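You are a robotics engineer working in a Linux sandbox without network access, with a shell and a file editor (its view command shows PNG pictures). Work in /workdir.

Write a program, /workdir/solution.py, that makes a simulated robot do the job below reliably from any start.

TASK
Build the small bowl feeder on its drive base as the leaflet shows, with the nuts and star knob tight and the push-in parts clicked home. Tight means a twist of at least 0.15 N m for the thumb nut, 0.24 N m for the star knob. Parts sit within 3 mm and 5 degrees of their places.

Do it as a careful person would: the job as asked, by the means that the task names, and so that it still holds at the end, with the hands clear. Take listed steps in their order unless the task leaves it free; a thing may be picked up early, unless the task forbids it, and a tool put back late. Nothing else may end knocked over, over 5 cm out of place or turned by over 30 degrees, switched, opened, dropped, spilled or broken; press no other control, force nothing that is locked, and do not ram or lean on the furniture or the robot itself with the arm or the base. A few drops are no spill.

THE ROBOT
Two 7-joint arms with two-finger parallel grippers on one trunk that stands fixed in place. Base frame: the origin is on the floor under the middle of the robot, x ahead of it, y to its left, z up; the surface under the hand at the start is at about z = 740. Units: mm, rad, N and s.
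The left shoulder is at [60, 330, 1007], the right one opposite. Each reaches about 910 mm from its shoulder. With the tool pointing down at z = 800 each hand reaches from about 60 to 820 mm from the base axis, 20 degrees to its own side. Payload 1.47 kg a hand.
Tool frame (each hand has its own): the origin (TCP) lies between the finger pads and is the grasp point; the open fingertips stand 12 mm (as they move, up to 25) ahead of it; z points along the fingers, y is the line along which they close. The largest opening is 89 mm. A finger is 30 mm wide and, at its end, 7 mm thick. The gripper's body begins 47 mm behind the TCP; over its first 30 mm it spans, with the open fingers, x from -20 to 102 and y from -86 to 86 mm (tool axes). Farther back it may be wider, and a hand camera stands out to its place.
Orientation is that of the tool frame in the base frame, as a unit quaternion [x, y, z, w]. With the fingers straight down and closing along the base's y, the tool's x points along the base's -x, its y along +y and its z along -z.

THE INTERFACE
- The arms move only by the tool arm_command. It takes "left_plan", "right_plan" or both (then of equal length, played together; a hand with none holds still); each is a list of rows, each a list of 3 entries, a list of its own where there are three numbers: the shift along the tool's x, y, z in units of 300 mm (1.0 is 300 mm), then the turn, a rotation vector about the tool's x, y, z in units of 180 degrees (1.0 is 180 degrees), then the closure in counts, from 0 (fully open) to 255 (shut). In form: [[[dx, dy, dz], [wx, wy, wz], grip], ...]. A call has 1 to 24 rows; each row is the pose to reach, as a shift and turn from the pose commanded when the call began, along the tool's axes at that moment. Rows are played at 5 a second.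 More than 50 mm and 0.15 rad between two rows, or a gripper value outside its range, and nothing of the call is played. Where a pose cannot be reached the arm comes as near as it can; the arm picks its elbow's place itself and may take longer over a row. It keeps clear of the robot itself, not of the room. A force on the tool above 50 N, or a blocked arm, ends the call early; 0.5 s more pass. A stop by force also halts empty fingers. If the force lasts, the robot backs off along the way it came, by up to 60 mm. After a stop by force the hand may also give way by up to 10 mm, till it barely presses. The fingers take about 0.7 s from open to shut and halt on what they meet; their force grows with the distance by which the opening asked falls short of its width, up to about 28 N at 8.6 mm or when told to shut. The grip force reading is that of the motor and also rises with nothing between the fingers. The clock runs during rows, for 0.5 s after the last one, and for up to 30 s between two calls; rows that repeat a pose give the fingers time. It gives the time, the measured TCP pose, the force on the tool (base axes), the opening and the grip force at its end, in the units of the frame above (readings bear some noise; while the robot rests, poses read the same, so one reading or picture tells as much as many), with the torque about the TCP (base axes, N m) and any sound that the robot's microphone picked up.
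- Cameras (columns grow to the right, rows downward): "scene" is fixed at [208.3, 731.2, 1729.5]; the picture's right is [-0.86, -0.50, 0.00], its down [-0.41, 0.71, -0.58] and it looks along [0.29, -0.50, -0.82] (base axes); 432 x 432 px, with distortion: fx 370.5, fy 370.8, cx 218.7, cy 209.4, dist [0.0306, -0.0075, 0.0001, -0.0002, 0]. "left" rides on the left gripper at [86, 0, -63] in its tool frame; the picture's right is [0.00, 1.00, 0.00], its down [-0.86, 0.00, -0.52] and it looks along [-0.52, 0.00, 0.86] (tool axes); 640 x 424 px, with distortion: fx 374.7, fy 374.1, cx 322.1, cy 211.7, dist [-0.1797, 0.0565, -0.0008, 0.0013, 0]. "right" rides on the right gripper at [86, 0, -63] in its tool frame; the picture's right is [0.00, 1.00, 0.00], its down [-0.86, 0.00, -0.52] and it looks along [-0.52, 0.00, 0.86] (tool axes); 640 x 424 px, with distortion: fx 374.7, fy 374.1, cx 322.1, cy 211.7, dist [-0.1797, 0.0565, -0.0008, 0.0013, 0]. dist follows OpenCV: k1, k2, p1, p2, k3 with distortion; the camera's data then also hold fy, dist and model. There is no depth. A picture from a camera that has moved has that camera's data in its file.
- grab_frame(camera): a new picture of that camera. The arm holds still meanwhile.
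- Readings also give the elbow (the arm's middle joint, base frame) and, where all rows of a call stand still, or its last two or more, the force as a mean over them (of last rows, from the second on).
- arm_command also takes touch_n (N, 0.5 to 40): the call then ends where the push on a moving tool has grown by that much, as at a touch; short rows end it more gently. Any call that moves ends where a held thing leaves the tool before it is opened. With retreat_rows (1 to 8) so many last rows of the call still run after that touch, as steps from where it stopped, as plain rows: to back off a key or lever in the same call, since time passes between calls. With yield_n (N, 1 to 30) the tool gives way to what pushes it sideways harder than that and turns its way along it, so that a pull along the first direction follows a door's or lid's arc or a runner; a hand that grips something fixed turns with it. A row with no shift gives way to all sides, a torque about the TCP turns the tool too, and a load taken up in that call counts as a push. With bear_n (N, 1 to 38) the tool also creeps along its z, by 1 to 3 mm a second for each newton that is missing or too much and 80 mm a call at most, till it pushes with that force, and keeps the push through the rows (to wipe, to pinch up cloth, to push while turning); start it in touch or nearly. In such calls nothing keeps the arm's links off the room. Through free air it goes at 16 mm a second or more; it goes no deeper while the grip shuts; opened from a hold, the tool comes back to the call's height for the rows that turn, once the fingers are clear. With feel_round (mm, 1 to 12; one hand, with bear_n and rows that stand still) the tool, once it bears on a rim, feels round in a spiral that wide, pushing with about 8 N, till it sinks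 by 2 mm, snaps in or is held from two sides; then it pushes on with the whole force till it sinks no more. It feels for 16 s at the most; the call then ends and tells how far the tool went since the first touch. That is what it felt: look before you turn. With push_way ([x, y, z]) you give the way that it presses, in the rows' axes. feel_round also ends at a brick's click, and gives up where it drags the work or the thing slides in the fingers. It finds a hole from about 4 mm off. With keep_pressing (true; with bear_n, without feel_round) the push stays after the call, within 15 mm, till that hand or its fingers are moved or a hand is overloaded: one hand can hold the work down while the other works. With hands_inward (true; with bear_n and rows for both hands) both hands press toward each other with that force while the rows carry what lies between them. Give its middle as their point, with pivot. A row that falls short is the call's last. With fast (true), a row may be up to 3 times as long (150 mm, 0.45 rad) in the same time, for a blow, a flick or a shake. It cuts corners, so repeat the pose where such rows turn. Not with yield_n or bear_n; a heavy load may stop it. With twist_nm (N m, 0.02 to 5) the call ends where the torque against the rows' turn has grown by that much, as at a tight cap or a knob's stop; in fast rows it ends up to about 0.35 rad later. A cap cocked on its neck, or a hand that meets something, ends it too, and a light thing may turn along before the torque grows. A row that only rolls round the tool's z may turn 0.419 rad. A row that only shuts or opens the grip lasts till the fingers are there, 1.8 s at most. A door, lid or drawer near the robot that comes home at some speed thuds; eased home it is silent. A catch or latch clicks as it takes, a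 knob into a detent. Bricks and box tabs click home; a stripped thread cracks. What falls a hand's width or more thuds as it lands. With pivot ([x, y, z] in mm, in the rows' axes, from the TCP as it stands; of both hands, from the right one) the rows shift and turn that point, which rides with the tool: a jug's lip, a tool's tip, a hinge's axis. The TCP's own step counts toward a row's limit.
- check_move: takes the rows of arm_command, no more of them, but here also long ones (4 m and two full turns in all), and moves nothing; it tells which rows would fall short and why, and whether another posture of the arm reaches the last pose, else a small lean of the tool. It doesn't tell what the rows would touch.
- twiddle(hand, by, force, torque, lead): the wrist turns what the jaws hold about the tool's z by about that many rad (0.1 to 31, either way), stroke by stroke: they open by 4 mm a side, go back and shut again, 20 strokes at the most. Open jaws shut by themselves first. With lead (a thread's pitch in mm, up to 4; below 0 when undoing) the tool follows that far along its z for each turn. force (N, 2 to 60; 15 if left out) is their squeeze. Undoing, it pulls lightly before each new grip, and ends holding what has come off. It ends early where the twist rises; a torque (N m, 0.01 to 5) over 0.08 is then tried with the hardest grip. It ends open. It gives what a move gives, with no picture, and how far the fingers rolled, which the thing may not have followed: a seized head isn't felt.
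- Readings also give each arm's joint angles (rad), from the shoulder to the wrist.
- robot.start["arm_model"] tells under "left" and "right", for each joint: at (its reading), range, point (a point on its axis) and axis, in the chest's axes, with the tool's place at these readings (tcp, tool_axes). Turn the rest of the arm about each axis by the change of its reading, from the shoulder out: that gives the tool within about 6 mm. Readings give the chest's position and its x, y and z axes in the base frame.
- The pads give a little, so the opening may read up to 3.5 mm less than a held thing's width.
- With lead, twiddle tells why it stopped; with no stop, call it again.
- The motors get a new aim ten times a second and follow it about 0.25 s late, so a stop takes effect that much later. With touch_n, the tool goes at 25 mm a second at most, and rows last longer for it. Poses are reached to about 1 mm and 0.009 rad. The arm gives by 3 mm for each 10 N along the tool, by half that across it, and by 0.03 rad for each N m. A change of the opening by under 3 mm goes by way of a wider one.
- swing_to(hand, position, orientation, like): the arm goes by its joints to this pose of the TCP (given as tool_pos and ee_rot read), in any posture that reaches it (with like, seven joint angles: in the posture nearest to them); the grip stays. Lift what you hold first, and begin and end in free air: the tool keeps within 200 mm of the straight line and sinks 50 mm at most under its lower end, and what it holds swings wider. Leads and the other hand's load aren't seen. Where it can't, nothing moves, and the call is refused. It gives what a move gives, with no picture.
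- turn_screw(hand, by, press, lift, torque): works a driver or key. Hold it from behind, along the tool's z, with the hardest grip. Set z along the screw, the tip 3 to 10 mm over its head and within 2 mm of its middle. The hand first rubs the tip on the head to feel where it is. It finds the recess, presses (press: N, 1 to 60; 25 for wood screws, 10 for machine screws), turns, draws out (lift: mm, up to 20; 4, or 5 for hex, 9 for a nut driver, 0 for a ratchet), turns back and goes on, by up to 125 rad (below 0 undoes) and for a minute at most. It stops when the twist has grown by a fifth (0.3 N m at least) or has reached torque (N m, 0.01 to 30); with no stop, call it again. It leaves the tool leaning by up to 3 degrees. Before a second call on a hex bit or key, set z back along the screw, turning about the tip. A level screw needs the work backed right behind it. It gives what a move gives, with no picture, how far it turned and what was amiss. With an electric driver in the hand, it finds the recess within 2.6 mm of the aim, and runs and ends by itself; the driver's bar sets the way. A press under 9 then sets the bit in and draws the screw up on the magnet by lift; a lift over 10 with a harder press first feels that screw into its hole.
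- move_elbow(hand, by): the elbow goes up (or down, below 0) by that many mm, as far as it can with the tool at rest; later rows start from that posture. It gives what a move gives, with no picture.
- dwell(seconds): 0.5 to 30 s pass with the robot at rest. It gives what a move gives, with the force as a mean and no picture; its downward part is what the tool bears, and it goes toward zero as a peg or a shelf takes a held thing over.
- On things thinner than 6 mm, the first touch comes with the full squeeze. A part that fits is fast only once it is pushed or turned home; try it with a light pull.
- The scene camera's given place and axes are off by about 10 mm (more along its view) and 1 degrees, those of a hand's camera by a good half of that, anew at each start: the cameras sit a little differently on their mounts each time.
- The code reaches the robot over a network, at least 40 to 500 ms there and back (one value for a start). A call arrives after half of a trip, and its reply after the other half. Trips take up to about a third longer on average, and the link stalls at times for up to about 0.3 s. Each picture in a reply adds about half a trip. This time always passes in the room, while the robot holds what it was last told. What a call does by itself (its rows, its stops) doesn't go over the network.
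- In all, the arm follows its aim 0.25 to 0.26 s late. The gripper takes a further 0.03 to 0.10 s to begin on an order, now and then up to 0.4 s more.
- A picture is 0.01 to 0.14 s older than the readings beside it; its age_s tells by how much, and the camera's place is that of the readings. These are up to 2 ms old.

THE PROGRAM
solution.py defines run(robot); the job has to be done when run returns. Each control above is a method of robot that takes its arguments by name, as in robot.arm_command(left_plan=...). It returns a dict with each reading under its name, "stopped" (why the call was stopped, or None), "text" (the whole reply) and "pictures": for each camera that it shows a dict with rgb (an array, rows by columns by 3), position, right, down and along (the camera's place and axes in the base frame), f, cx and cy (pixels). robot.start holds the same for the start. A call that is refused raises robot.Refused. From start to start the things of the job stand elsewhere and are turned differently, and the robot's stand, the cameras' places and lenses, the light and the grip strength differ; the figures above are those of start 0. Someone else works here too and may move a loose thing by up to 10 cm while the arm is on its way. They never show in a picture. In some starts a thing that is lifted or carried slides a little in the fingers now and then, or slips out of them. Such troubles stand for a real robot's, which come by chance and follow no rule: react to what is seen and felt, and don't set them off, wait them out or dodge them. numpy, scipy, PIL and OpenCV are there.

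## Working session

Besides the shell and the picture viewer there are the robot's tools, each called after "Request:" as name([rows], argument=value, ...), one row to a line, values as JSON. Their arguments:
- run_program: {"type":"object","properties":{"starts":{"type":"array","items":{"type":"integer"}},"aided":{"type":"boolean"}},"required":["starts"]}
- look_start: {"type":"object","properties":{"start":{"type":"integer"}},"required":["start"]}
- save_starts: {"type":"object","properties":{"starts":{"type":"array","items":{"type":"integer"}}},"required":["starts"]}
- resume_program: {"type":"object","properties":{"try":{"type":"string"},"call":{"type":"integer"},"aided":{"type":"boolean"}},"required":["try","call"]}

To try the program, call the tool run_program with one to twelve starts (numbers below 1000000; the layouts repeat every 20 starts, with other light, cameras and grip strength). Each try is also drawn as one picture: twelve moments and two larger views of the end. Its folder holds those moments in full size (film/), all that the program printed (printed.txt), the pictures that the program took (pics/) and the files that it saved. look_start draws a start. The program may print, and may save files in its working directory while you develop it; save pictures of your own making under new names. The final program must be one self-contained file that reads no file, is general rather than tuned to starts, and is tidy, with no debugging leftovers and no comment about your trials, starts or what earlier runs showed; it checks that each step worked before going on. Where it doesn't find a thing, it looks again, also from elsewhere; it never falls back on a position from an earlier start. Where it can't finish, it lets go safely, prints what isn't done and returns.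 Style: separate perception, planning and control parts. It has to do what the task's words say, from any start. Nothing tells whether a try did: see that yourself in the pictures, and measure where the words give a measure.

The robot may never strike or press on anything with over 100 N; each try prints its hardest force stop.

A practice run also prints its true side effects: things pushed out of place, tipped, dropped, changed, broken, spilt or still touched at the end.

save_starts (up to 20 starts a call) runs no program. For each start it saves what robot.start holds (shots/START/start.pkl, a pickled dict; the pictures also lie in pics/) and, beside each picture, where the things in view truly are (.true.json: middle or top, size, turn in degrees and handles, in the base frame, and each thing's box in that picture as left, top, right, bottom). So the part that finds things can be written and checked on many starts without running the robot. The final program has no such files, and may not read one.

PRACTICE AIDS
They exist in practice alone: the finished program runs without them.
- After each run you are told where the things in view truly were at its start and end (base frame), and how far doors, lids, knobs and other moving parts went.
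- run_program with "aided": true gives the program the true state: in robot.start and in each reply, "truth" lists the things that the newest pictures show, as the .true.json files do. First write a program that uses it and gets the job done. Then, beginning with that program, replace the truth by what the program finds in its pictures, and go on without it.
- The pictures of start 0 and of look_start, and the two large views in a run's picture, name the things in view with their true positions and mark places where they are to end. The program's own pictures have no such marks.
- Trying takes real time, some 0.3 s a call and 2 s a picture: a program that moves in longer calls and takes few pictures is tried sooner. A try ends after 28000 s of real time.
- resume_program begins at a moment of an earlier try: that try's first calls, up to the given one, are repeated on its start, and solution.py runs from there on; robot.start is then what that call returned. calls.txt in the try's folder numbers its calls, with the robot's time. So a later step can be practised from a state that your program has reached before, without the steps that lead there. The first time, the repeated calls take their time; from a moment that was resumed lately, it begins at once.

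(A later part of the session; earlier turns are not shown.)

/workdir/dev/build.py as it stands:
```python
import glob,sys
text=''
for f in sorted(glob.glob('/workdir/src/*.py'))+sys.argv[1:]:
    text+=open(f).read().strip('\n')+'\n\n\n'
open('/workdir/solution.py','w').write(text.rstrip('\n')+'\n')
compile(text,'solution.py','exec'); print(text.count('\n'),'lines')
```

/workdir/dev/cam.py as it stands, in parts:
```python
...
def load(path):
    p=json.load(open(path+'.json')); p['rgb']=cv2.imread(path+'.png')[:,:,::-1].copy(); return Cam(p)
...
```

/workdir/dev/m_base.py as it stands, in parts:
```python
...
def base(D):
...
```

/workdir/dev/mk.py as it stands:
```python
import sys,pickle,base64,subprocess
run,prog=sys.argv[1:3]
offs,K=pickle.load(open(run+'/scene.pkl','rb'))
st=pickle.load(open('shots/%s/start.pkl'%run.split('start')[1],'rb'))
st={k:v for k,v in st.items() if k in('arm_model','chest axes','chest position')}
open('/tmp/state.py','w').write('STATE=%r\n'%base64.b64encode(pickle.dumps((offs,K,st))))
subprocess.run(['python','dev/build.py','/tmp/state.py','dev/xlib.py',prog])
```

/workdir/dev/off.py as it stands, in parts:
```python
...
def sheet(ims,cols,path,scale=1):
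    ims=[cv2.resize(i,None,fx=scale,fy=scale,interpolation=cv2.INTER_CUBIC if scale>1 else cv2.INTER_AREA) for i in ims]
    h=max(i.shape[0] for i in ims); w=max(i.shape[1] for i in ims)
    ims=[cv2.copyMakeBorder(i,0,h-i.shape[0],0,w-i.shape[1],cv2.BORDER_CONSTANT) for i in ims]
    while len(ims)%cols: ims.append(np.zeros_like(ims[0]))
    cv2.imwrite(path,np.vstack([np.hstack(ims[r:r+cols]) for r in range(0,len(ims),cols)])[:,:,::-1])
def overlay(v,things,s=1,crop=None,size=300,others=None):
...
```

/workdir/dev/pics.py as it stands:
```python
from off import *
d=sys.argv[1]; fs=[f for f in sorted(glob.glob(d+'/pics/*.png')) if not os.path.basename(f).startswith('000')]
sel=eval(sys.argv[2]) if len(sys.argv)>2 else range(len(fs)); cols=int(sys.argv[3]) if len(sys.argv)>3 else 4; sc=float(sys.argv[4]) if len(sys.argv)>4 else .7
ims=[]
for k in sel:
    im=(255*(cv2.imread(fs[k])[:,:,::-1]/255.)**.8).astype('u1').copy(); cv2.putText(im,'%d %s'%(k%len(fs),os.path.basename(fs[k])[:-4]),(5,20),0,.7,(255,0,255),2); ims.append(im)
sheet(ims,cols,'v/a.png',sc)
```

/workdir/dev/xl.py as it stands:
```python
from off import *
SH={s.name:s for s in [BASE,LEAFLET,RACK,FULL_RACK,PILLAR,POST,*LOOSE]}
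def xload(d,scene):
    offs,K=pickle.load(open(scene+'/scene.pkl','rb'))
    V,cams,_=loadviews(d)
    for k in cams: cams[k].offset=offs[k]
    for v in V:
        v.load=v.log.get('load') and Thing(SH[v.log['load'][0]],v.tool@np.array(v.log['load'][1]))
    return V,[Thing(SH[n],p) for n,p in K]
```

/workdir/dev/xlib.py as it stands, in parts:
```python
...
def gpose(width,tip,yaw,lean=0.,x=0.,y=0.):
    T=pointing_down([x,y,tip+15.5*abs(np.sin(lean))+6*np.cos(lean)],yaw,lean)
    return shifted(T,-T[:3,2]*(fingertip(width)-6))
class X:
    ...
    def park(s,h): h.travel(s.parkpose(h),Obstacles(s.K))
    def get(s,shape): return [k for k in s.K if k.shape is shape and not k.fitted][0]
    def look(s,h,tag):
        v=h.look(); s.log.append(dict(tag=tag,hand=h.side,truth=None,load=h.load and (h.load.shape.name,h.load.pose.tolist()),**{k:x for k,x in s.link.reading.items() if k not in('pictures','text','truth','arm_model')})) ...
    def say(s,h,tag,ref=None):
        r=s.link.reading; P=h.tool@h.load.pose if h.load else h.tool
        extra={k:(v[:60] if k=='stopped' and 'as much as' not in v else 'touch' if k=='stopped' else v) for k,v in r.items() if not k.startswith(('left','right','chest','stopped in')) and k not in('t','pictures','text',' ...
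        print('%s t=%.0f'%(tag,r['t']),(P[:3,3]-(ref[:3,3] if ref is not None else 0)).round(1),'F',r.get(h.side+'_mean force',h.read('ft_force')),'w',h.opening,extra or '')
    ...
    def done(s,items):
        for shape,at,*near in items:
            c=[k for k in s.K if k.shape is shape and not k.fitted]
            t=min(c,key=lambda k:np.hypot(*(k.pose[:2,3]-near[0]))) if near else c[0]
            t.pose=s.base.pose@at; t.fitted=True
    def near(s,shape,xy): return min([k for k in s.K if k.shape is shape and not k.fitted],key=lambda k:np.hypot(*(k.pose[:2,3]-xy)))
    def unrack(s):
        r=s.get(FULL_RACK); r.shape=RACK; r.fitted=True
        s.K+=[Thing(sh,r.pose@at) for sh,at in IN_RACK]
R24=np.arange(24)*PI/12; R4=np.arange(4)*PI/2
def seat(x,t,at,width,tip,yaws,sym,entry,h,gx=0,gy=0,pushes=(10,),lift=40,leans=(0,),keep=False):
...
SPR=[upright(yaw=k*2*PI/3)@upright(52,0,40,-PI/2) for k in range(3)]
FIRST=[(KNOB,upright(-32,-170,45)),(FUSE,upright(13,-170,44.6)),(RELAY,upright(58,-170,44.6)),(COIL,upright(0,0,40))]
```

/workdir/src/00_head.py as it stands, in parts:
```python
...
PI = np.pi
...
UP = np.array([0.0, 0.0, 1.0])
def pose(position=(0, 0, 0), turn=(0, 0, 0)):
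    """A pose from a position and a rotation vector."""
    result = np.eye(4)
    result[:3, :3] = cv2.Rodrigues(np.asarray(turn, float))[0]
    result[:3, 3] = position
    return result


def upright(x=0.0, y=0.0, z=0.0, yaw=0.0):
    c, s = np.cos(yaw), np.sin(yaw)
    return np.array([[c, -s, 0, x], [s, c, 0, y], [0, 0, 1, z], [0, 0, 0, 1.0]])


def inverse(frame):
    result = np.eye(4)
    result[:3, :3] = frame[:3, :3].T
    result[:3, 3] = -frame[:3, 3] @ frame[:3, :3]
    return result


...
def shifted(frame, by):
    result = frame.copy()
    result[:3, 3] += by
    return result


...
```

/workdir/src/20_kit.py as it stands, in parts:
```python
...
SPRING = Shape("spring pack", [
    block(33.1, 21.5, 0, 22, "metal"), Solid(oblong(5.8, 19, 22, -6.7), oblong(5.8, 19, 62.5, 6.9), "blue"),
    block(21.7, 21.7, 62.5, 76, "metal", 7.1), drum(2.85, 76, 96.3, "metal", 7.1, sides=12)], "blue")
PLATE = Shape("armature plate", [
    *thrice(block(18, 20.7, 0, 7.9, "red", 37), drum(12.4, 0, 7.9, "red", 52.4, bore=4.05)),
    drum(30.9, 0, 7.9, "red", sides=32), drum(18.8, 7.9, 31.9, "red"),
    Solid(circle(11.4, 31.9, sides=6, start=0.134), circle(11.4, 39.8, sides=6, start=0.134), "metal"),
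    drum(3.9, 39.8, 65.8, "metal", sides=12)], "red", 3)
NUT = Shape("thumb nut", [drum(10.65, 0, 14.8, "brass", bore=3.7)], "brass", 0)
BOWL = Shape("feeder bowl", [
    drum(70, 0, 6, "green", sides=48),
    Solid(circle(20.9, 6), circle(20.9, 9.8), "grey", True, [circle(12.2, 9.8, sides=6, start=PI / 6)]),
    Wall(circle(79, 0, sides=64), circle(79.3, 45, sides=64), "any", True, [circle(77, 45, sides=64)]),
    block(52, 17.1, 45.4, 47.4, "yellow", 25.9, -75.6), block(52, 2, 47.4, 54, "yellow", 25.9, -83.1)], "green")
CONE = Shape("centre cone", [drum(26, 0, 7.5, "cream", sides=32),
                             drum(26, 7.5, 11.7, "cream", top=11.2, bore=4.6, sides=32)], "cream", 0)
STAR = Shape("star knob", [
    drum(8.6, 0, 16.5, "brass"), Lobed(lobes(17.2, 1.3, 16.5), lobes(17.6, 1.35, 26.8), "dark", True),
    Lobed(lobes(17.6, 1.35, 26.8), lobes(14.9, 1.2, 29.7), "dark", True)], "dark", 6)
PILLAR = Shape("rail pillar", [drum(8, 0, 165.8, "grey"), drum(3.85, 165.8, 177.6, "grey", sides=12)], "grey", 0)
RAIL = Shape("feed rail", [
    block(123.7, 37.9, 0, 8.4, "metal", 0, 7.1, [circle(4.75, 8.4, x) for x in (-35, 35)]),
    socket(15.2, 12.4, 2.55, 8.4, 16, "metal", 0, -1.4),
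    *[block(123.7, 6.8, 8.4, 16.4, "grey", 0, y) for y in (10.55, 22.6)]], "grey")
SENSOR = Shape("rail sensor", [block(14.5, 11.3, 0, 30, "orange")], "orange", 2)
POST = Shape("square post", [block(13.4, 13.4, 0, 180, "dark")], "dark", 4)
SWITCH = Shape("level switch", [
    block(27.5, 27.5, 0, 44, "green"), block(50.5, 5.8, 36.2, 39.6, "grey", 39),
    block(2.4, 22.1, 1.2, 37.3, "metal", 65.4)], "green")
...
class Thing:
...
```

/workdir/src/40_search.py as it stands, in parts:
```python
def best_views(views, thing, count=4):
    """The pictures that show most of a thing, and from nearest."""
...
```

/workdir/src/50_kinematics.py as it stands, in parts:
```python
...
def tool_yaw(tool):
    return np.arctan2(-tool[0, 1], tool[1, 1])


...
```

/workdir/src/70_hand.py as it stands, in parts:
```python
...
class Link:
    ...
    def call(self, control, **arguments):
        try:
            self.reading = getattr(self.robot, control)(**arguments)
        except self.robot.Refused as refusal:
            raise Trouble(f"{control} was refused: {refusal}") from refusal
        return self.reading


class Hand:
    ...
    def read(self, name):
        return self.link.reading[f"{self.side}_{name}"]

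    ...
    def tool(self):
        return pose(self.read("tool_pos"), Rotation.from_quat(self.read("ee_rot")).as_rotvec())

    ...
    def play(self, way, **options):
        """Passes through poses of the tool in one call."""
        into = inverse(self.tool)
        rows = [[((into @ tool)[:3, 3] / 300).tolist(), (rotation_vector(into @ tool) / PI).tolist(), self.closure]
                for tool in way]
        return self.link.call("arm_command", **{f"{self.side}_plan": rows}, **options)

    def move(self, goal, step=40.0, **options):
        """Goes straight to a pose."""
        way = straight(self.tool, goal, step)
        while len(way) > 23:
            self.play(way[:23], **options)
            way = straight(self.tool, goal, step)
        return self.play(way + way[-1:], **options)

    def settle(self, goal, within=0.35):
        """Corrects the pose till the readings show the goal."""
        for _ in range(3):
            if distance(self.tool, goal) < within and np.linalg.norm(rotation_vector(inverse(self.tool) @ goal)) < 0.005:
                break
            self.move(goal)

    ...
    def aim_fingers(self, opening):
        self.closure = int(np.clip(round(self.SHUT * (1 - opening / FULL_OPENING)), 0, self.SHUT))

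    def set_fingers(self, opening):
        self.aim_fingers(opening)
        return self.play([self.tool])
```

Request:
resume_program(try="008_start1", call=105)

```text
start 1: the program ran to its end; ended at 343 s after 104 calls; force stops 0; side effects: none; picture: runs/010_start1/film.png
truly, at the start (base frame, mm): magnet coil middle [529.0, 157.0, 768.0], turned -7.0 degrees; leaf spring pack middle [666.0, 134.0, 788.0], turned -88.0 degrees; leaf spring pack middle [436.0, -63.0, 788.0], turned -95.0 degrees; leaf spring pack middle [411.0, 118.0, 788.0], turned 61.0 degrees; armature plate middle [405.0, 349.0, 773.0], turned -73.0 degrees; feeder bowl middle [610.0, 300.0, 767.0], turned 76.0 degrees; centre cone middle [767.0, -299.0, 746.0], turned 44.0 degrees; feed rail middle [386.0, -188.0, 748.0], turned 55.0 degrees; square post middle [665.0, -420.0, 834.0], turned -90.0 degrees; level switch middle [804.0, -399.0, 762.0], turned -173.0 degrees; thumb nut middle [564.0, -216.0, 747.0], turned 134.0 degrees; thumb nut middle [548.0, -352.0, 747.0], turned 33.0 degrees; thumb nut middle [700.0, -137.0, 747.0], turned 154.0 degrees; star knob middle [491.0, -346.0, 755.0], turned 162.0 degrees; rail pillar middle [665.0, -300.0, 833.0], turned -90.0 degrees; rail pillar middle [665.0, -360.0, 833.0], turned -90.0 degrees
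truly, at the end (base frame, mm): magnet coil middle [581.0, 5.0, 808.0], turned -30.0 degrees; leaf spring pack middle [632.0, 4.0, 828.0], turned -90.0 degrees; leaf spring pack middle [554.0, -40.0, 828.0], turned 150.0 degrees; leaf spring pack middle [555.0, 50.0, 828.0], turned 30.0 degrees; armature plate middle [589.0, 8.0, 889.0], turned -90.0 degrees; feeder bowl middle [610.0, 300.0, 767.0], turned 76.0 degrees; centre cone middle [767.0, -299.0, 746.0], turned 44.0 degrees; feed rail middle [386.0, -188.0, 748.0], turned 55.0 degrees; square post middle [665.0, -420.0, 834.0], turned -90.0 degrees; level switch middle [804.0, -399.0, 762.0], turned -173.0 degrees; thumb nut middle [564.0, -216.0, 747.0], turned 134.0 degrees; thumb nut middle [548.0, -352.0, 747.0], turned 33.0 degrees; thumb nut middle [700.0, -137.0, 747.0], turned 154.0 degrees; star knob middle [491.0, -346.0, 755.0], turned 162.0 degrees; rail pillar middle [665.0, -300.0, 833.0], turned -90.0 degrees; rail pillar middle [665.0, -360.0, 833.0], turned -90.0 degrees
err [ 0.5  -1.77  0.03] [-0.1  -0.17  0.13]
 shut t=195 [665.2 127.5 822.9] F [-0.19, 0.15, 0.16] w 22.0 
 lifted t=196 [665.9 134.6 780.7] F [-0.1, 0.4, -2.0] w 22.0 
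 over t=207 [-0.3 -0.9 16.9] F [-1.1, 0.2, -2.4] w 22.0 
 touch t=210 [-0.4 -0.7  0. ] F [-0.3, 0.7, -1.1] w 22.0 {'stopped': 'touch'}
 push 10 t=212 [ 0.1 -0.8  0. ] F [0.2, 0.6, 0.6] w 22.0 {'stopped': 'touch'}
 open t=213 [631.9  -2.4 862.9] F [0.03, 0.14, 0.14] w 31.1 
 placed [ 0.57 -0.97 -1.65] [ 0.21 -0.13  0.25] 0.65
spring pack gaps [30.   13.84]
 seen [-0.48  0.24] 0.63
 err [-1.98 -0.43  0.63] [0.62 0.27 0.63]
 shut t=226 [413.9 124.4 823.3] F [0.11, 0.0, 0.16] w 22.0 
 lifted t=227 [408.3 119.7 780.1] F [-0.7, -0.8, -2.5] w 22.0 
 over t=238 [-0.7 -0.5 17.1] F [0.6, -0.1, -1.3] w 22.0 
 touch t=240 [0.3 0.5 0.2] F [-0.2, -0.3, -1.7] w 22.0 {'stopped': 'touch'}
 push 10 t=243 [0.5 0.6 0.2] F [-0.3, 0.2, -2.4] w 22.0 {'stopped': 'touch'}
 open t=244 [560.5  53.9 863.7] F [0.14, 0.1, -0.32] w 31.2 
 placed [ 0.07  0.98 -0.43] [0.52 0.03 0.33] 0.72
spring pack gaps [30.   13.93]
 seen [-0.45 -0.28] 0.63
 err [-0.65  2.77 -0.27] [ 0.15 -0.23  0.03]
 shut t=254 [435.2 -70.  823. ] F [0.16, -0.12, -0.22] w 22.1 
 lifted t=255 [434.9 -62.2 780.6] F [1.1, 0.6, -2.5] w 22.1 
 over t=268 [-0.3  0.6 16.4] F [0.1, -0.1, -2.7] w 22.1 
 touch t=271 [ 0.6 -0.   2.2] F [0.3, 2.4, -0.6] w 22.1 {'stopped': 'touch'}
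 push 10 t=273 [ 0.5 -0.3  0. ] F [-0.8, 0.8, -2.5] w 22.1 {'stopped': 'touch'}
 open t=274 [547.7 -37.2 863.3] F [0.06, 0.34, -0.43] w 31.2 
 placed [-0.43 -0.55 -0.17] [-0.4  -0.05 -0.05] 0.66
armature plate gaps [30.   13.21]
 seen [-0.28  0.05] 0.61
 err [ 3.41  1.59 -1.92] [1.21 0.59 0.48]
 shut t=288 [397.2 342.9 776.1] F [-0.62, -0.61, 0.68] w 37.4 
 lifted t=289 [395.1 342.9 779.6] F [0.4, -0.5, -4.8] w 37.4 
 over t=302 [ 0.5  0.1 25.4] F [-0.2, -0.2, -5.8] w 37.4 
 touch t=305 [-0.5 -1.4  0.2] F [0.8, 1.3, -5.0] w 37.4 {'stopped': 'touch'}
 push 6 t=307 [-0.7 -1.1  0.2] F [-0.1, -0.2, -3.6] w 37.4 {'stopped': 'touch'}
 open t=308 [580.    3.6 892.6] F [-0.02, 0.39, -0.92] w 47.2 
 placed [-0.54 -1.21  0.36] [ 0.01  0.07 -0.13] 0.54
shut t=328 [ 0.3 -0.7  1.6] F [0.98, 0.21, 0.2] w 23.5 {'heard': 'snap'}
pull t=329 [ 0.3 -0.7  1.6] F [4.2, 0.4, 0.2] w 23.5 {'stopped': 'touch'}
push t=332 [ 0.2 -0.8  1.5] F [4.5, 1.3, -0.3] w 23.5 {'stopped': 'touch'}
pull t=334 [ 0.1 -0.8  1.5] F [4.6, 2.7, 0.5] w 23.5 {'stopped': 'touch'}
open t=336 [ 0.1 -0.8  1.4] F [0.86, 0.51, 0.1] w 33.8
```

```bash
cd /workdir && cat >> dev/xlib.py <<'E'
STUD=[at@upright(7.1,0,84) for at in SPR]
SECOND=FIRST+[(SPRING,at,xy) for xy,at in zip(((665,135),(410,118),(436,-62)),SPR)]+[(PLATE,upright(0,0,116,np.radians(-7.67)))]
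def short(r): return [l for l in r['text'].split('\n') if not l.startswith(('left','right','chest','t:'))]
def roll(x,h,S,angle,**o):
    n=int(np.ceil(abs(angle)/.4)); r=h.play([h.tool@pose(turn=(0,0,angle*k/n)) for k in range(1,n+1)],**o) if abs(angle)<3.1 else h.link.call('arm_command',**{h.side+'_plan':[[[0,0,0],[0,0,angle*k/n/PI],h.closure] for k in range(1,n+1)]},**o)
    x.say(h,' roll %.1f'%angle,S); print('   M',h.read('ft_torque'),h.read('joint angles')[6])
E
cat > dev/e8.py <<'E'
def run(robot):
    x=X(robot,True); x.done(SECOND); x.unrack()
    h,S=seat(x,x.near(NUT,(564,-216)),STUD[2],21.3,4,R24,R24,13,'right',pushes=(),keep=True)
    roll(x,h,S,-3,bear_n=3)
    roll(x,h,S,3,bear_n=3); roll(x,h,S,3,bear_n=3,twist_nm=.1)
    x.look(h,'nut'); h.set_fingers(30); roll(x,h,S,-3); h.set_fingers(0); x.say(h,'regrip',S)
    r=x.link.call('twiddle',hand='right',by=6.3,lead=1.0); x.say(h,'twiddle',S); print(short(r),h.read('joint angles')[6]); h.aim_fingers(h.opening); x.look(h,'nut')
    r=x.link.call('twiddle',hand='right',by=12.6,lead=1.0,torque=.2); x.say(h,'twiddle',S); print(short(r),h.read('joint angles')[6]); x.look(h,'nut')
E
python dev/mk.py runs/006_start1 dev/e8.py
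```

```text
1060 lines
```

Request:
resume_program(try="010_start1", call=209)

```text
start 1: the program ran to its end; ended at 463 s after 29 calls; force stops 0; side effects: none; picture: runs/011_start1/film.png
truly, at the start (base frame, mm): magnet coil middle [529.0, 157.0, 768.0], turned -7.0 degrees; leaf spring pack middle [666.0, 134.0, 788.0], turned -88.0 degrees; leaf spring pack middle [436.0, -63.0, 788.0], turned -95.0 degrees; leaf spring pack middle [411.0, 118.0, 788.0], turned 61.0 degrees; armature plate middle [405.0, 349.0, 773.0], turned -73.0 degrees; feeder bowl middle [610.0, 300.0, 767.0], turned 76.0 degrees; centre cone middle [767.0, -299.0, 746.0], turned 44.0 degrees; feed rail middle [386.0, -188.0, 748.0], turned 55.0 degrees; square post middle [665.0, -420.0, 834.0], turned -90.0 degrees; level switch middle [804.0, -399.0, 762.0], turned -173.0 degrees; thumb nut middle [564.0, -216.0, 747.0], turned 134.0 degrees; thumb nut middle [548.0, -352.0, 747.0], turned 33.0 degrees; thumb nut middle [700.0, -137.0, 747.0], turned 154.0 degrees; star knob middle [491.0, -346.0, 755.0], turned 162.0 degrees; rail pillar middle [665.0, -300.0, 833.0], turned -90.0 degrees; rail pillar middle [665.0, -360.0, 833.0], turned -90.0 degrees
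truly, at the end (base frame, mm): magnet coil middle [581.0, 5.0, 808.0], turned -30.0 degrees; leaf spring pack middle [632.0, 5.0, 828.0], turned -90.0 degrees; leaf spring pack middle [554.0, -40.0, 828.0], turned 149.0 degrees; leaf spring pack middle [554.0, 51.0, 828.0], turned 30.0 degrees; armature plate middle [589.0, 10.0, 889.0], turned -90.0 degrees; feeder bowl middle [610.0, 300.0, 767.0], turned 76.0 degrees; centre cone middle [767.0, -299.0, 746.0], turned 44.0 degrees; feed rail middle [386.0, -188.0, 748.0], turned 55.0 degrees; square post middle [665.0, -420.0, 834.0], turned -90.0 degrees; level switch middle [804.0, -399.0, 762.0], turned -173.0 degrees; thumb nut middle [548.0, -36.0, 874.0], turned 103.0 degrees; thumb nut middle [548.0, -352.0, 747.0], turned 33.0 degrees; thumb nut middle [700.0, -137.0, 747.0], turned 154.0 degrees; star knob middle [491.0, -346.0, 755.0], turned 162.0 degrees; rail pillar middle [665.0, -300.0, 833.0], turned -90.0 degrees; rail pillar middle [665.0, -360.0, 833.0], turned -90.0 degrees
thumb nut gaps [0.94 5.54]
 seen [ 0.34 -0.83] 0.80
 err [-2.46  1.43  0.22] [-0.76 -0.57  0.82]
 shut t=361 [ 563.8 -217.7  769.5] F [0.1, -0.03, 0.15] w 21.1 
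 lifted t=362 [ 563.5 -216.5  778. ] F [0.4, 1.0, -1.3] w 21.1 
 over t=374 [ 0.3 -0.2 16.5] F [0.6, -0.7, -0.9] w 21.1 
 touch t=376 [-0.8 -0.9  5.6] F [1.9, 0.7, 0.2] w 21.1 {'stopped': 'touch'}
 roll -3.0 t=378 [-2.6 -2.3  2.2] F [0.4, -1.5, -2.1] w 22.0 
   M [-0.04, -0.01, -0.1] -3.079
 roll 3.0 t=381 [0.8 0.4 1.8] F [3.9, 1.5, 3.2] w 22.0 
   M [0.04, -0.1, -0.01] -0.202
 roll 3.0 t=383 [-1.5 -2.   1.1] F [0.3, -1.2, 3.9] w 22.0 
   M [-0.11, -0.01, 0.01] 2.672
 roll -3.0 t=387 [-1.9 -1.1 -1. ] F [-0.6, 1.2, 0.8] w 29.6 
   M [-0.04, -0.02, 0.01] -0.195
regrip t=389 [-1.7 -1.3 -1. ] F [0.24, -0.05, -0.07] w 21.7 
twiddle t=407 [ 0.1 -0.8 -2.3] F [-0.06, -0.21, -0.06] w 32.1 {'fingers rolled': 6.283, 'strokes': 3}
['fingers rolled: 6.283', 'strokes: 3'] 2.813
twiddle t=463 [ 1.   0.6 -3.8] F [0.2, 0.05, 0.28] w 32.1 {'fingers rolled': 12.601, 'strokes': 6}
['fingers rolled: 12.601', 'strokes: 6'] -0.119
```

```bash
cd /workdir && ls runs/011_start1/pics && tail -30 runs/011_start1/calls.txt | tr '\n' ';' && python dev/pics.py runs/011_start1 '[-5,-4,-3,-2,-1]' 3 .9
```

```text
250_right.json
250_right.png
261_right.json
261_right.png
271_right.json
271_right.png
277_right.json
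277_right.png
280_right.json
280_right.png
209 338.8 s arm_command;210 351.7 s swing_to;211 354.1 s arm_command;212 354.3 s grab_frame;213 356.1 s arm_command;214 357.2 s arm_command;215 358.4 s arm_command;216 359.5 s arm_command;217 360.8 s arm_command;218 362.2 s arm_command;219 365.5 s arm_command;220 367.7 s swing_to;221 368.8 s arm_command;222 369.0 s grab_frame;223 370.3 s arm_command;224 371.4 s arm_command;225 372.6 s arm_command;226 373.7 s arm_command;227 375.7 s arm_command;228 378.2 s arm_command;229 380.7 s arm_command;230 383.2 s arm_command;231 383.4 s grab_frame;232 385.1 s arm_command;233 387.4 s arm_command;234 388.6 s arm_command;235 406.9 s twiddle;236 407.1 s grab_frame;237 462.8 s twiddle;238 463.0 s grab_frame;
```

View /workdir/v/a.png

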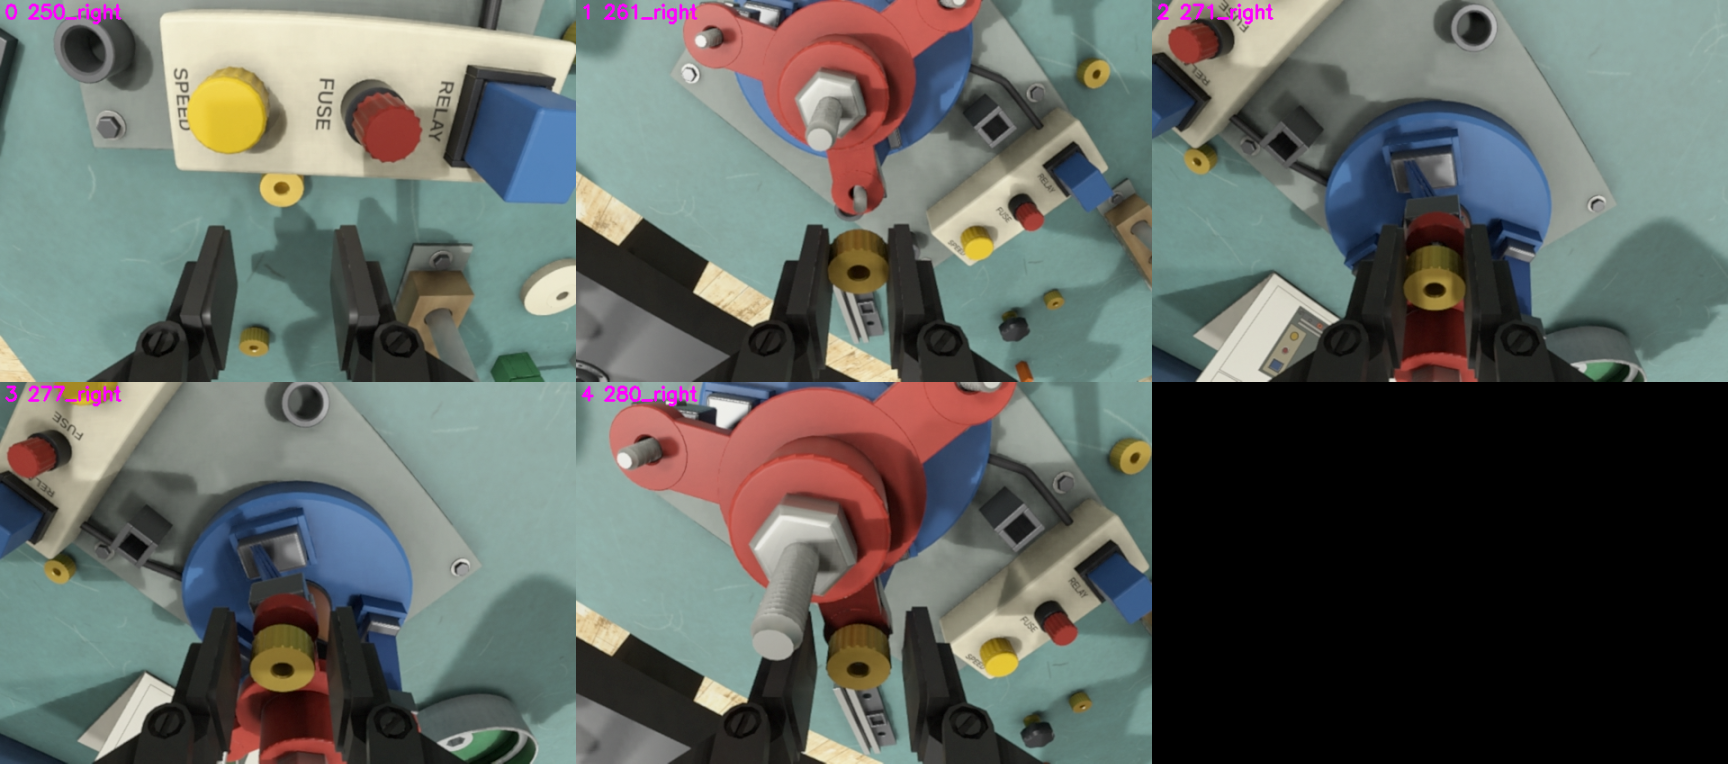

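```bash
cd /workdir && cat >> dev/xlib.py <<'E'
def tr(x,h,name,S):
    r=x.link.robot.grab_frame(camera=h.side); t=[t for t in r.get('truth') or [] if name in t['name']]
    t=sorted(t,key=lambda t:np.hypot(*(t['centre'][:2]-S[:2,3])))
    print('   truth',{k:v for k,v in t[0].items() if k not in('box','size','name')} if t else None)
E
cat > dev/e9.py <<'E'
def run(robot):
    x=X(robot,True); x.done(SECOND); x.unrack(); h=x.H['right']; h.aim_fingers(32); S=x.base.pose@STUD[2]
    A=S@gpose(21.3,8,tool_yaw(h.tool)); h.settle(A); x.say(h,'at',A); tr(x,h,'nut',S)
    for k in range(7):
        r=x.link.call('twiddle',hand='right',by=4.0,lead=1.0,torque=.2); x.say(h,'twiddle',A); print(h.read('ft_torque')); tr(x,h,'nut',S)
        if r['stopped'] or len(short(r))>2: print(short(r)); break
E
python dev/mk.py runs/006_start1 dev/e9.py
```

```text
1062 lines
```

Request:
resume_program(try="011_start1", call=238, aided=true)

```text
start 1: the program ran to its end; ended at 539 s after 12 calls; force stops 0; side effects: none; picture: runs/012_start1/film.png
truly, at the start (base frame, mm): magnet coil middle [529.0, 157.0, 768.0], turned -7.0 degrees; leaf spring pack middle [666.0, 134.0, 788.0], turned -88.0 degrees; leaf spring pack middle [436.0, -63.0, 788.0], turned -95.0 degrees; leaf spring pack middle [411.0, 118.0, 788.0], turned 61.0 degrees; armature plate middle [405.0, 349.0, 773.0], turned -73.0 degrees; feeder bowl middle [610.0, 300.0, 767.0], turned 76.0 degrees; centre cone middle [767.0, -299.0, 746.0], turned 44.0 degrees; feed rail middle [386.0, -188.0, 748.0], turned 55.0 degrees; square post middle [665.0, -420.0, 834.0], turned -90.0 degrees; level switch middle [804.0, -399.0, 762.0], turned -173.0 degrees; thumb nut middle [564.0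, -216.0, 747.0], turned 134.0 degrees; thumb nut middle [548.0, -352.0, 747.0], turned 33.0 degrees; thumb nut middle [700.0, -137.0, 747.0], turned 154.0 degrees; star knob middle [491.0, -346.0, 755.0], turned 162.0 degrees; rail pillar middle [665.0, -300.0, 833.0], turned -90.0 degrees; rail pillar middle [665.0, -360.0, 833.0], turned -90.0 degrees
truly, at the end (base frame, mm): magnet coil middle [581.0, 5.0, 808.0], turned -30.0 degrees; leaf spring pack middle [632.0, 5.0, 828.0], turned -90.0 degrees; leaf spring pack middle [554.0, -40.0, 828.0], turned 149.0 degrees; leaf spring pack middle [554.0, 50.0, 828.0], turned 30.0 degrees; armature plate middle [589.0, 9.0, 889.0], turned -89.0 degrees; feeder bowl middle [610.0, 300.0, 767.0], turned 76.0 degrees; centre cone middle [767.0, -299.0, 746.0], turned 44.0 degrees; feed rail middle [386.0, -188.0, 748.0], turned 55.0 degrees; square post middle [665.0, -420.0, 834.0], turned -90.0 degrees; level switch middle [804.0, -399.0, 762.0], turned -173.0 degrees; thumb nut middle [548.0, -36.0, 871.0], turned 54.0 degrees; thumb nut middle [548.0, -352.0, 747.0], turned 33.0 degrees; thumb nut middle [700.0, -137.0, 747.0], turned 154.0 degrees; star knob middle [491.0, -346.0, 755.0], turned 162.0 degrees; rail pillar middle [665.0, -300.0, 833.0], turned -90.0 degrees; rail pillar middle [665.0, -360.0, 833.0], turned -90.0 degrees
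at t=469 [-0.7  0.1 -0.2] F [0.2, 0.4, -0.2] w 32.5 
   truth {'centre': [548.0, -36.0, 874.0], 'yaw': 105.0, 'tilt': 0, 'foot_top_z': [866.0, 881.0]}
twiddle t=478 [ 0.8 -0.5 -0.8] F [0.17, -0.11, 0.11] w 32.8 {'fingers rolled': 3.997, 'strokes': 2}
[0.0, -0.01, 0.02]
   truth {'centre': [548.0, -36.0, 873.0], 'yaw': -124.0, 'tilt': 0, 'foot_top_z': [865.0, 880.0]}
twiddle t=496 [ 0.5 -0.2 -1.6] F [0.05, 0.26, -0.19] w 32.8 {'fingers rolled': 3.997, 'strokes': 3}
[0.04, -0.01, -0.02]
   truth {'centre': [548.0, -36.0, 872.0], 'yaw': 7.0, 'tilt': 0, 'foot_top_z': [865.0, 880.0]}
twiddle t=514 [ 0.8 -0.1 -2.1] F [0.12, -0.04, 0.17] w 32.8 {'fingers rolled': 3.997, 'strokes': 2}
[0.01, -0.02, 0.01]
   truth {'centre': [548.0, -36.0, 872.0], 'yaw': 138.0, 'tilt': 0, 'foot_top_z': [864.0, 879.0]}
twiddle t=538 [ 0.3 -0.1 -2.7] F [0.11, 0.15, 0.08] w 33.1 {'stopped': 'the twist at the wrist rose to the torque asked for', 'fingers rolled': 1.885, 'strokes': 3}
[0.0, -0.03, -0.02]
   truth {'centre': [548.0, -36.0, 871.0], 'yaw': 54.0, 'tilt': 0, 'foot_top_z': [864.0, 879.0]}
['fingers rolled: 1.885', 'strokes: 3', 'stopped: the twist at the wrist rose to the torque asked for']
```

```bash
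cd /workdir && cat > dev/t.py <<'E'
from xl import *
ims=[]
for d in ['runs/006_start1','runs/007_start2','runs/007_start3','runs/007_start9']:
    V,K=xload(d,d); b=[k for k in K if k.shape is BOWL][0]
    for v in best_views(V,b,2): ims.append(overlay(v,[],crop=b,size=400))
sheet(ims,4,'v/a.png')
E
python dev/t.py
```

```text
(no output)
```

View /workdir/v/a.png

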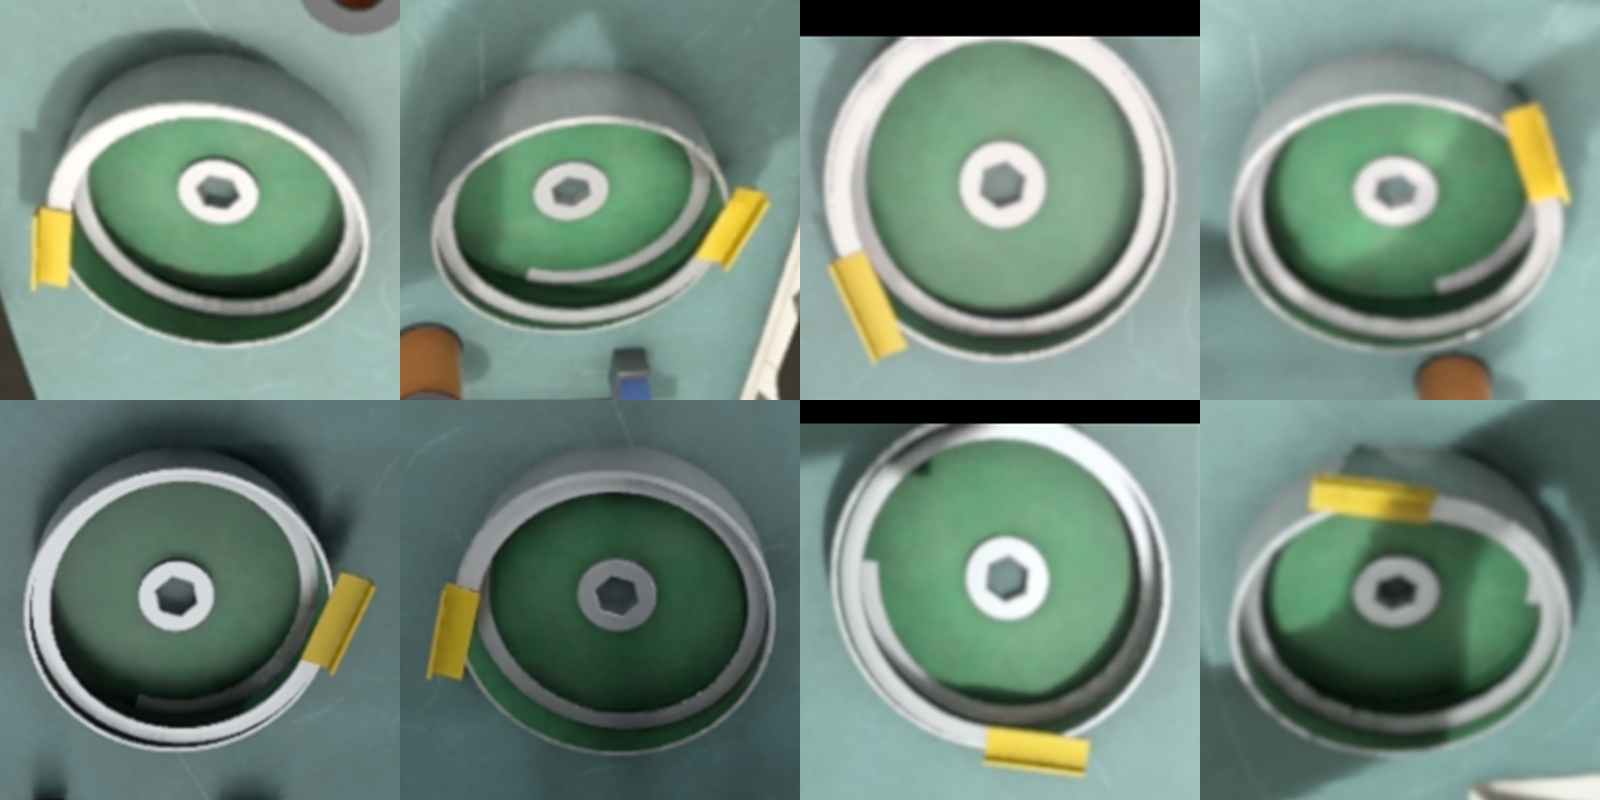

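```bash
cd /workdir && cat >> dev/xlib.py <<'E'
def screw(x,h,S,lead,torque,name):
    t=Thing(h.load.shape,S,fitted=True); G=inverse(h.load.pose); h.load=None
    for k in range(4):
        r=x.link.call('twiddle',hand=h.side,by=20.0,lead=lead,torque=torque); x.say(h,' twiddle',S@G); tr(x,h,name,S)
        if r['stopped']: break
    h.aim_fingers(h.opening); h.move(shifted(h.tool,60*UP)); x.look(h,'screwed'); x.K.append(t)
THIRD=SECOND+[(NUT,STUD[2],(564,-216))]
E
cat > dev/e10.py <<'E'
def run(robot):
    x=X(robot,True); x.done(THIRD); x.unrack(); h=x.H['right']; h.aim_fingers(32); h.move(shifted(h.tool,60*UP))
    for xy,at in (((700,-136),STUD[0]),((548,-352),STUD[1])):
        h,S=seat(x,x.near(NUT,xy),at,21.3,5,R24,R24,13,'right',pushes=(),keep=True); screw(x,h,S,1.0,.2,'nut')
    x.park(h)
    seat(x,x.get(BOWL),upright(0,0,148,-PI/2),3,26,(PI/2,-PI/2),(0,),35,'left',78,0,pushes=(6,)); tr(x,x.H['left'],'bowl',x.base.pose)
    x.park(x.H['left'])
    seat(x,x.get(CONE),upright(0,0,158),52,1.5,R24,R24,25,'right',pushes=())
    h,S=seat(x,x.get(STAR),upright(0,0,170),35,15,np.arange(6)*PI/3,R24,13,'right',pushes=(),keep=True); screw(x,h,S,1.25,.3,'star')
E
python dev/mk.py runs/006_start1 dev/e10.py
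```

```text
1072 lines
```

Request:
resume_program(try="012_start1", call=250, aided=true)

```text
start 1: the program ran to its end; ended at 1073 s after 122 calls; force stops 0; side effects: none; picture: runs/013_start1/film.png
truly, at the start (base frame, mm): magnet coil middle [529.0, 157.0, 768.0], turned -7.0 degrees; leaf spring pack middle [666.0, 134.0, 788.0], turned -88.0 degrees; leaf spring pack middle [436.0, -63.0, 788.0], turned -95.0 degrees; leaf spring pack middle [411.0, 118.0, 788.0], turned 61.0 degrees; armature plate middle [405.0, 349.0, 773.0], turned -73.0 degrees; feeder bowl middle [610.0, 300.0, 767.0], turned 76.0 degrees; centre cone middle [767.0, -299.0, 746.0], turned 44.0 degrees; feed rail middle [386.0, -188.0, 748.0], turned 55.0 degrees; square post middle [665.0, -420.0, 834.0], turned -90.0 degrees; level switch middle [804.0, -399.0, 762.0], turned -173.0 degrees; thumb nut middle [564.0, -216.0, 747.0], turned 134.0 degrees; thumb nut middle [548.0, -352.0, 747.0], turned 33.0 degrees; thumb nut middle [700.0, -137.0, 747.0], turned 154.0 degrees; star knob middle [491.0, -346.0, 755.0], turned 162.0 degrees; rail pillar middle [665.0, -300.0, 833.0], turned -90.0 degrees; rail pillar middle [665.0, -360.0, 833.0], turned -90.0 degrees
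truly, at the end (base frame, mm): magnet coil middle [581.0, 5.0, 808.0], turned -30.0 degrees; leaf spring pack middle [632.0, 5.0, 828.0], turned -91.0 degrees; leaf spring pack middle [554.0, -40.0, 828.0], turned 149.0 degrees; leaf spring pack middle [554.0, 51.0, 828.0], turned 30.0 degrees; armature plate middle [589.0, 9.0, 889.0], turned -89.0 degrees; feeder bowl middle [577.0, 5.0, 915.0], turned -91.0 degrees; centre cone middle [580.0, 6.0, 904.0], turned 91.0 degrees; feed rail middle [386.0, -188.0, 748.0], turned 55.0 degrees; square post middle [665.0, -420.0, 834.0], turned -90.0 degrees; level switch middle [804.0, -399.0, 762.0], turned -173.0 degrees; star knob middle [579.0, 5.0, 924.0], turned 151.0 degrees; rail pillar middle [665.0, -300.0, 833.0], turned -90.0 degrees; rail pillar middle [665.0, -360.0, 833.0], turned -90.0 degrees; rail sensor middle [442.0, -466.0, 755.0], turned -162.0 degrees; plug-in relay middle [638.0, -165.0, 804.0], turned 90.0 degrees; fuse carrier middle [594.0, -165.0, 800.0], turned 170.0 degrees
 0.5 17. ] F [-1.1, -0.1, -0.5] w 21.8 
 touch t=767 [-0.6 -0.4 11. ] F [2.3, -2.4, -1.0] w 21.8 {'stopped': 'touch'}
 twiddle t=787 [ 0.2  2.  10.4] F [0.02, -0.03, 0.06] w 0.0 {'stopped': 'the grip shut on nothing', 'heard': 'thud', 'fingers rolled': 4.189, 'strokes': 2}
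   truth {'centre': [548.0, -36.0, 871.0], 'yaw': 53.0, 'tilt': 0, 'foot_top_z': [864.0, 879.0]}
feeder bowl gaps [30. 30.]
 seen [-0.72 -0.13] 0.49
 err [ 0.7   1.42 -1.39] [-0.6  -0.08  1.21]
 shut t=803 [625.6 376.  791.4] F [-0.2, -0.46, 0.14] w 5.4 
 lifted t=804 [605.8 299.9 779.6] F [0.1, 0.5, -4.1] w 5.4 
 over t=819 [ 0.5 -0.1 39.2] F [-0.7, 0.5, -4.1] w 6.0 
 touch t=822 [-0.7 -0.3 14.5] F [0.4, 0.3, -3.8] w 5.7 {'stopped': 'touch'}
 push 6 t=825 [-1.1  0.7  4.7] F [0.0, 1.5, -1.9] w 5.7 {'stopped': 'touch'}
 open t=826 [579.6 -72.7 943.8] F [0.28, 0.2, -0.73] w 12.7 
 placed [ 0.9  -0.89  1.13] [-0.54 -0.55 -1.13] 0.49
   truth {'centre': [577.0, 5.0, 915.0], 'yaw': -91.0, 'tilt': 0, 'foot_top_z': [888.0, 942.0]}
centre cone gaps [19.9   6.08]
 seen [-0.73  0.01] 0.79
 err [ 2.8   0.64 -1.01] [-0.8  -0.36 -0.41]
 shut t=856 [ 765.8 -299.5  763.3] F [0.02, 0.0, -0.07] w 51.7 
 lifted t=857 [ 766.5 -298.7  779.2] F [0.1, 0.1, -0.3] w 51.7 
 over t=871 [-0.7 -0.2 28.8] F [0.9, -0.2, -0.1] w 51.7 
 touch t=875 [-0.3 -0.4  0.1] F [-0.5, -0.4, -0.4] w 51.7 {'stopped': 'touch'}
 open t=876 [579.    4.7 921.4] F [0.3, 0.02, 0.12] w 62.6 
 placed [0.25 0.34 0.55] [ 0.18  0.32 -0.02] 0.80
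star knob gaps [30.   18.16]
 seen [-0.1  -0.35] 0.46
 err [-2.29 -0.62  1.26] [-0.29 -0.02  0.36]
 shut t=893 [ 490.5 -345.5  779.4] F [-0.03, 0.04, 0.18] w 36.0 
 lifted t=894 [ 490.9 -344.6  781.2] F [0.3, 1.0, -0.2] w 36.0 
 over t=908 [ 0.3 -0.  16.8] F [-0.3, 0.1, -0.4] w 36.0 
 touch t=909 [-0.4 -0.   7.4] F [0.8, 1.1, -1.3] w 36.0 {'stopped': 'touch'}
 twiddle t=973 [0.6 0.1 5. ] F [-0.26, 0.0, 0.08] w 53.8 {'fingers rolled': 18.5, 'strokes': 7}
   truth {'centre': [579.0, 5.0, 928.0], 'yaw': -161.0, 'tilt': 0, 'foot_top_z': [914.0, 943.0]}
 twiddle t=1037 [-0.4  0.1  2.8] F [0.05, 0.03, -0.02] w 53.8 {'fingers rolled': 15.708, 'strokes': 6}
   truth {'centre': [579.0, 5.0, 925.0], 'yaw': 19.0, 'tilt': 0, 'foot_top_z': [911.0, 940.0]}
 twiddle t=1071 [ 0.2 -0.2  2.1] F [0.08, -0.03, 0.02] w 53.8 {'stopped': 'the twist at the wrist rose to the torque asked for', 'fingers rolled': 3.648, 'strokes': 4}
   truth {'centre': [579.0, 5.0, 924.0], 'yaw': 151.0, 'tilt': 0, 'foot_top_z': [910.0, 939.0]}
```

```bash
cd /workdir && head -32 runs/013_start1/printed.txt | cut -c1-200; python dev/pics.py runs/013_start1 'range(0,12)' 4 .7; ls runs/013_start1/pics/*.png | wc -l
```

```text
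thumb nut gaps [13.31  6.28]
 seen [-0.36 -0.06] 0.66
 err [1.1  1.83 1.72] [-0.1   0.03 -0.58]
 shut t=561 [ 699.9 -136.4  769.1] F [0.11, -0.03, -0.03] w 21.5 
 lifted t=562 [ 701.2 -138.1  779.6] F [-0.6, -0.4, 0.4] w 21.5 
 over t=572 [ 0.3 -0.1 16.5] F [-0.7, -0.1, -0.4] w 21.5 
 touch t=574 [-0.5  0.1  6.1] F [-0.3, 0.4, 0.1] w 21.5 {'stopped': 'touch'}
 twiddle t=634 [ 0.2 -0.4  4.5] F [-0.15, 0.04, 0.0] w 32.4 {'fingers rolled': 18.151, 'strokes': 7}
   truth {'centre': [632.0, -2.0, 875.0], 'yaw': -175.0, 'tilt': 0, 'foot_top_z': [867.0, 882.0]}
 twiddle t=702 [ 0.7 -0.4  1.3] F [0.07, -0.22, -0.01] w 32.4 {'fingers rolled': 18.85, 'strokes': 7}
   truth {'centre': [632.0, -2.0, 872.0], 'yaw': -176.0, 'tilt': 0, 'foot_top_z': [864.0, 879.0]}
 twiddle t=726 [ 0.4 -0.3  1.5] F [0.29, 0.2, -0.22] w 32.1 {'stopped': 'the twist at the wrist rose to the torque asked for', 'fingers rolled': 1.082, 'strokes': 2}
   truth {'centre': [632.0, -2.0, 871.0], 'yaw': 127.0, 'tilt': 0, 'foot_top_z': [864.0, 879.0]}
thumb nut gaps [11.84  6.38]
 seen [-0.23  0.27] 0.73
 err [0.6  1.5  1.02] [-0.1   0.2   0.32]
 shut t=746 [ 547.6 -351.8  769.9] F [0.01, 0.37, 0.28] w 21.8 
 lifted t=747 [ 547.8 -351.3  780.9] F [-0.4, 0.0, -0.2] w 21.8 
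 over t=765 [ 0.6  0.5 17. ] F [-1.1, -0.1, -0.5] w 21.8 
 touch t=767 [-0.6 -0.4 11. ] F [2.3, -2.4, -1.0] w 21.8 {'stopped': 'touch'}
 twiddle t=787 [ 0.2  2.  10.4] F [0.02, -0.03, 0.06] w 0.0 {'stopped': 'the grip shut on nothing', 'heard': 'thud', 'fingers rolled': 4.189, 'strokes': 2}
   truth {'centre': [548.0, -36.0, 871.0], 'yaw': 53.0, 'tilt': 0, 'foot_top_z': [864.0, 879.0]}
feeder bowl gaps [30. 30.]
 seen [-0.72 -0.13] 0.49
 err [ 0.7   1.42 -1.39] [-0.6  -0.08  1.21]
 shut t=803 [625.6 376.  791.4] F [-0.2, -0.46, 0.14] w 5.4 
 lifted t=804 [605.8 299.9 779.6] F [0.1, 0.5, -4.1] w 5.4 
 over t=819 [ 0.5 -0.1 39.2] F [-0.7, 0.5, -4.1] w 6.0 
 touch t=822 [-0.7 -0.3 14.5] F [0.4, 0.3, -3.8] w 5.7 {'stopped': 'touch'}
 push 6 t=825 [-1.1  0.7  4.7] F [0.0, 1.5, -1.9] w 5.7 {'stopped': 'touch'}
 open t=826 [579.6 -72.7 943.8] F [0.28, 0.2, -0.73] w 12.7 
 placed [ 0.9  -0.89  1.13] [-0.54 -0.55 -1.13] 0.49
24
```

```bash
cd /workdir && python dev/pics.py runs/013_start1 '[5,7,8,10,11,12,14,15,16,18,19,23]' 4 .7
cat >> dev/xlib.py <<'E'
FOURTH=THIRD+[(NUT,STUD[0],(700,-136)),(NUT,STUD[1],(548,-352)),(BOWL,upright(0,0,148,-PI/2)),(CONE,upright(0,0,158)),(STAR,upright(0,0,170))]
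E
cat > dev/e11.py <<'E'
def run(robot):
    x=X(robot,True); x.done(FOURTH); x.unrack(); h=x.H['right']; h.aim_fingers(h.opening)
    for xy,y in (((665,-300),-85),((665,-360),-155)):
        seat(x,x.near(PILLAR,xy),upright(-91.6,y,12),16,136,R24,R24,20,'right',pushes=(10,)); tr(x,h,'pillar',x.base.pose@upright(-91.6,y))
    R=upright(-91.6,-120,178,-PI/2)
    seat(x,x.get(RAIL),R,37.9,2,(0,PI),(0,),12,'right',0,7.1); tr(x,h,'feed rail',x.base.pose)
    seat(x,x.get(SENSOR),R@upright(0,-1.4,8.4),11.3,13,(0,PI),(0,PI),8,'right'); tr(x,h,'sensor',x.base.pose)
    seat(x,x.get(POST),upright(35,-105,12),13.4,150,R4,R4,32,'right'); tr(x,h,'post',x.base.pose)
    seat(x,x.get(SWITCH),upright(35,-105,160,PI/2),27.5,15,(0,PI),(0,),32,'right',leans=(0,.15,-.15)); tr(x,h,'switch',x.base.pose)
    x.park(h)
E
python dev/mk.py runs/006_start1 dev/e11.py
```

```text
1074 lines
```

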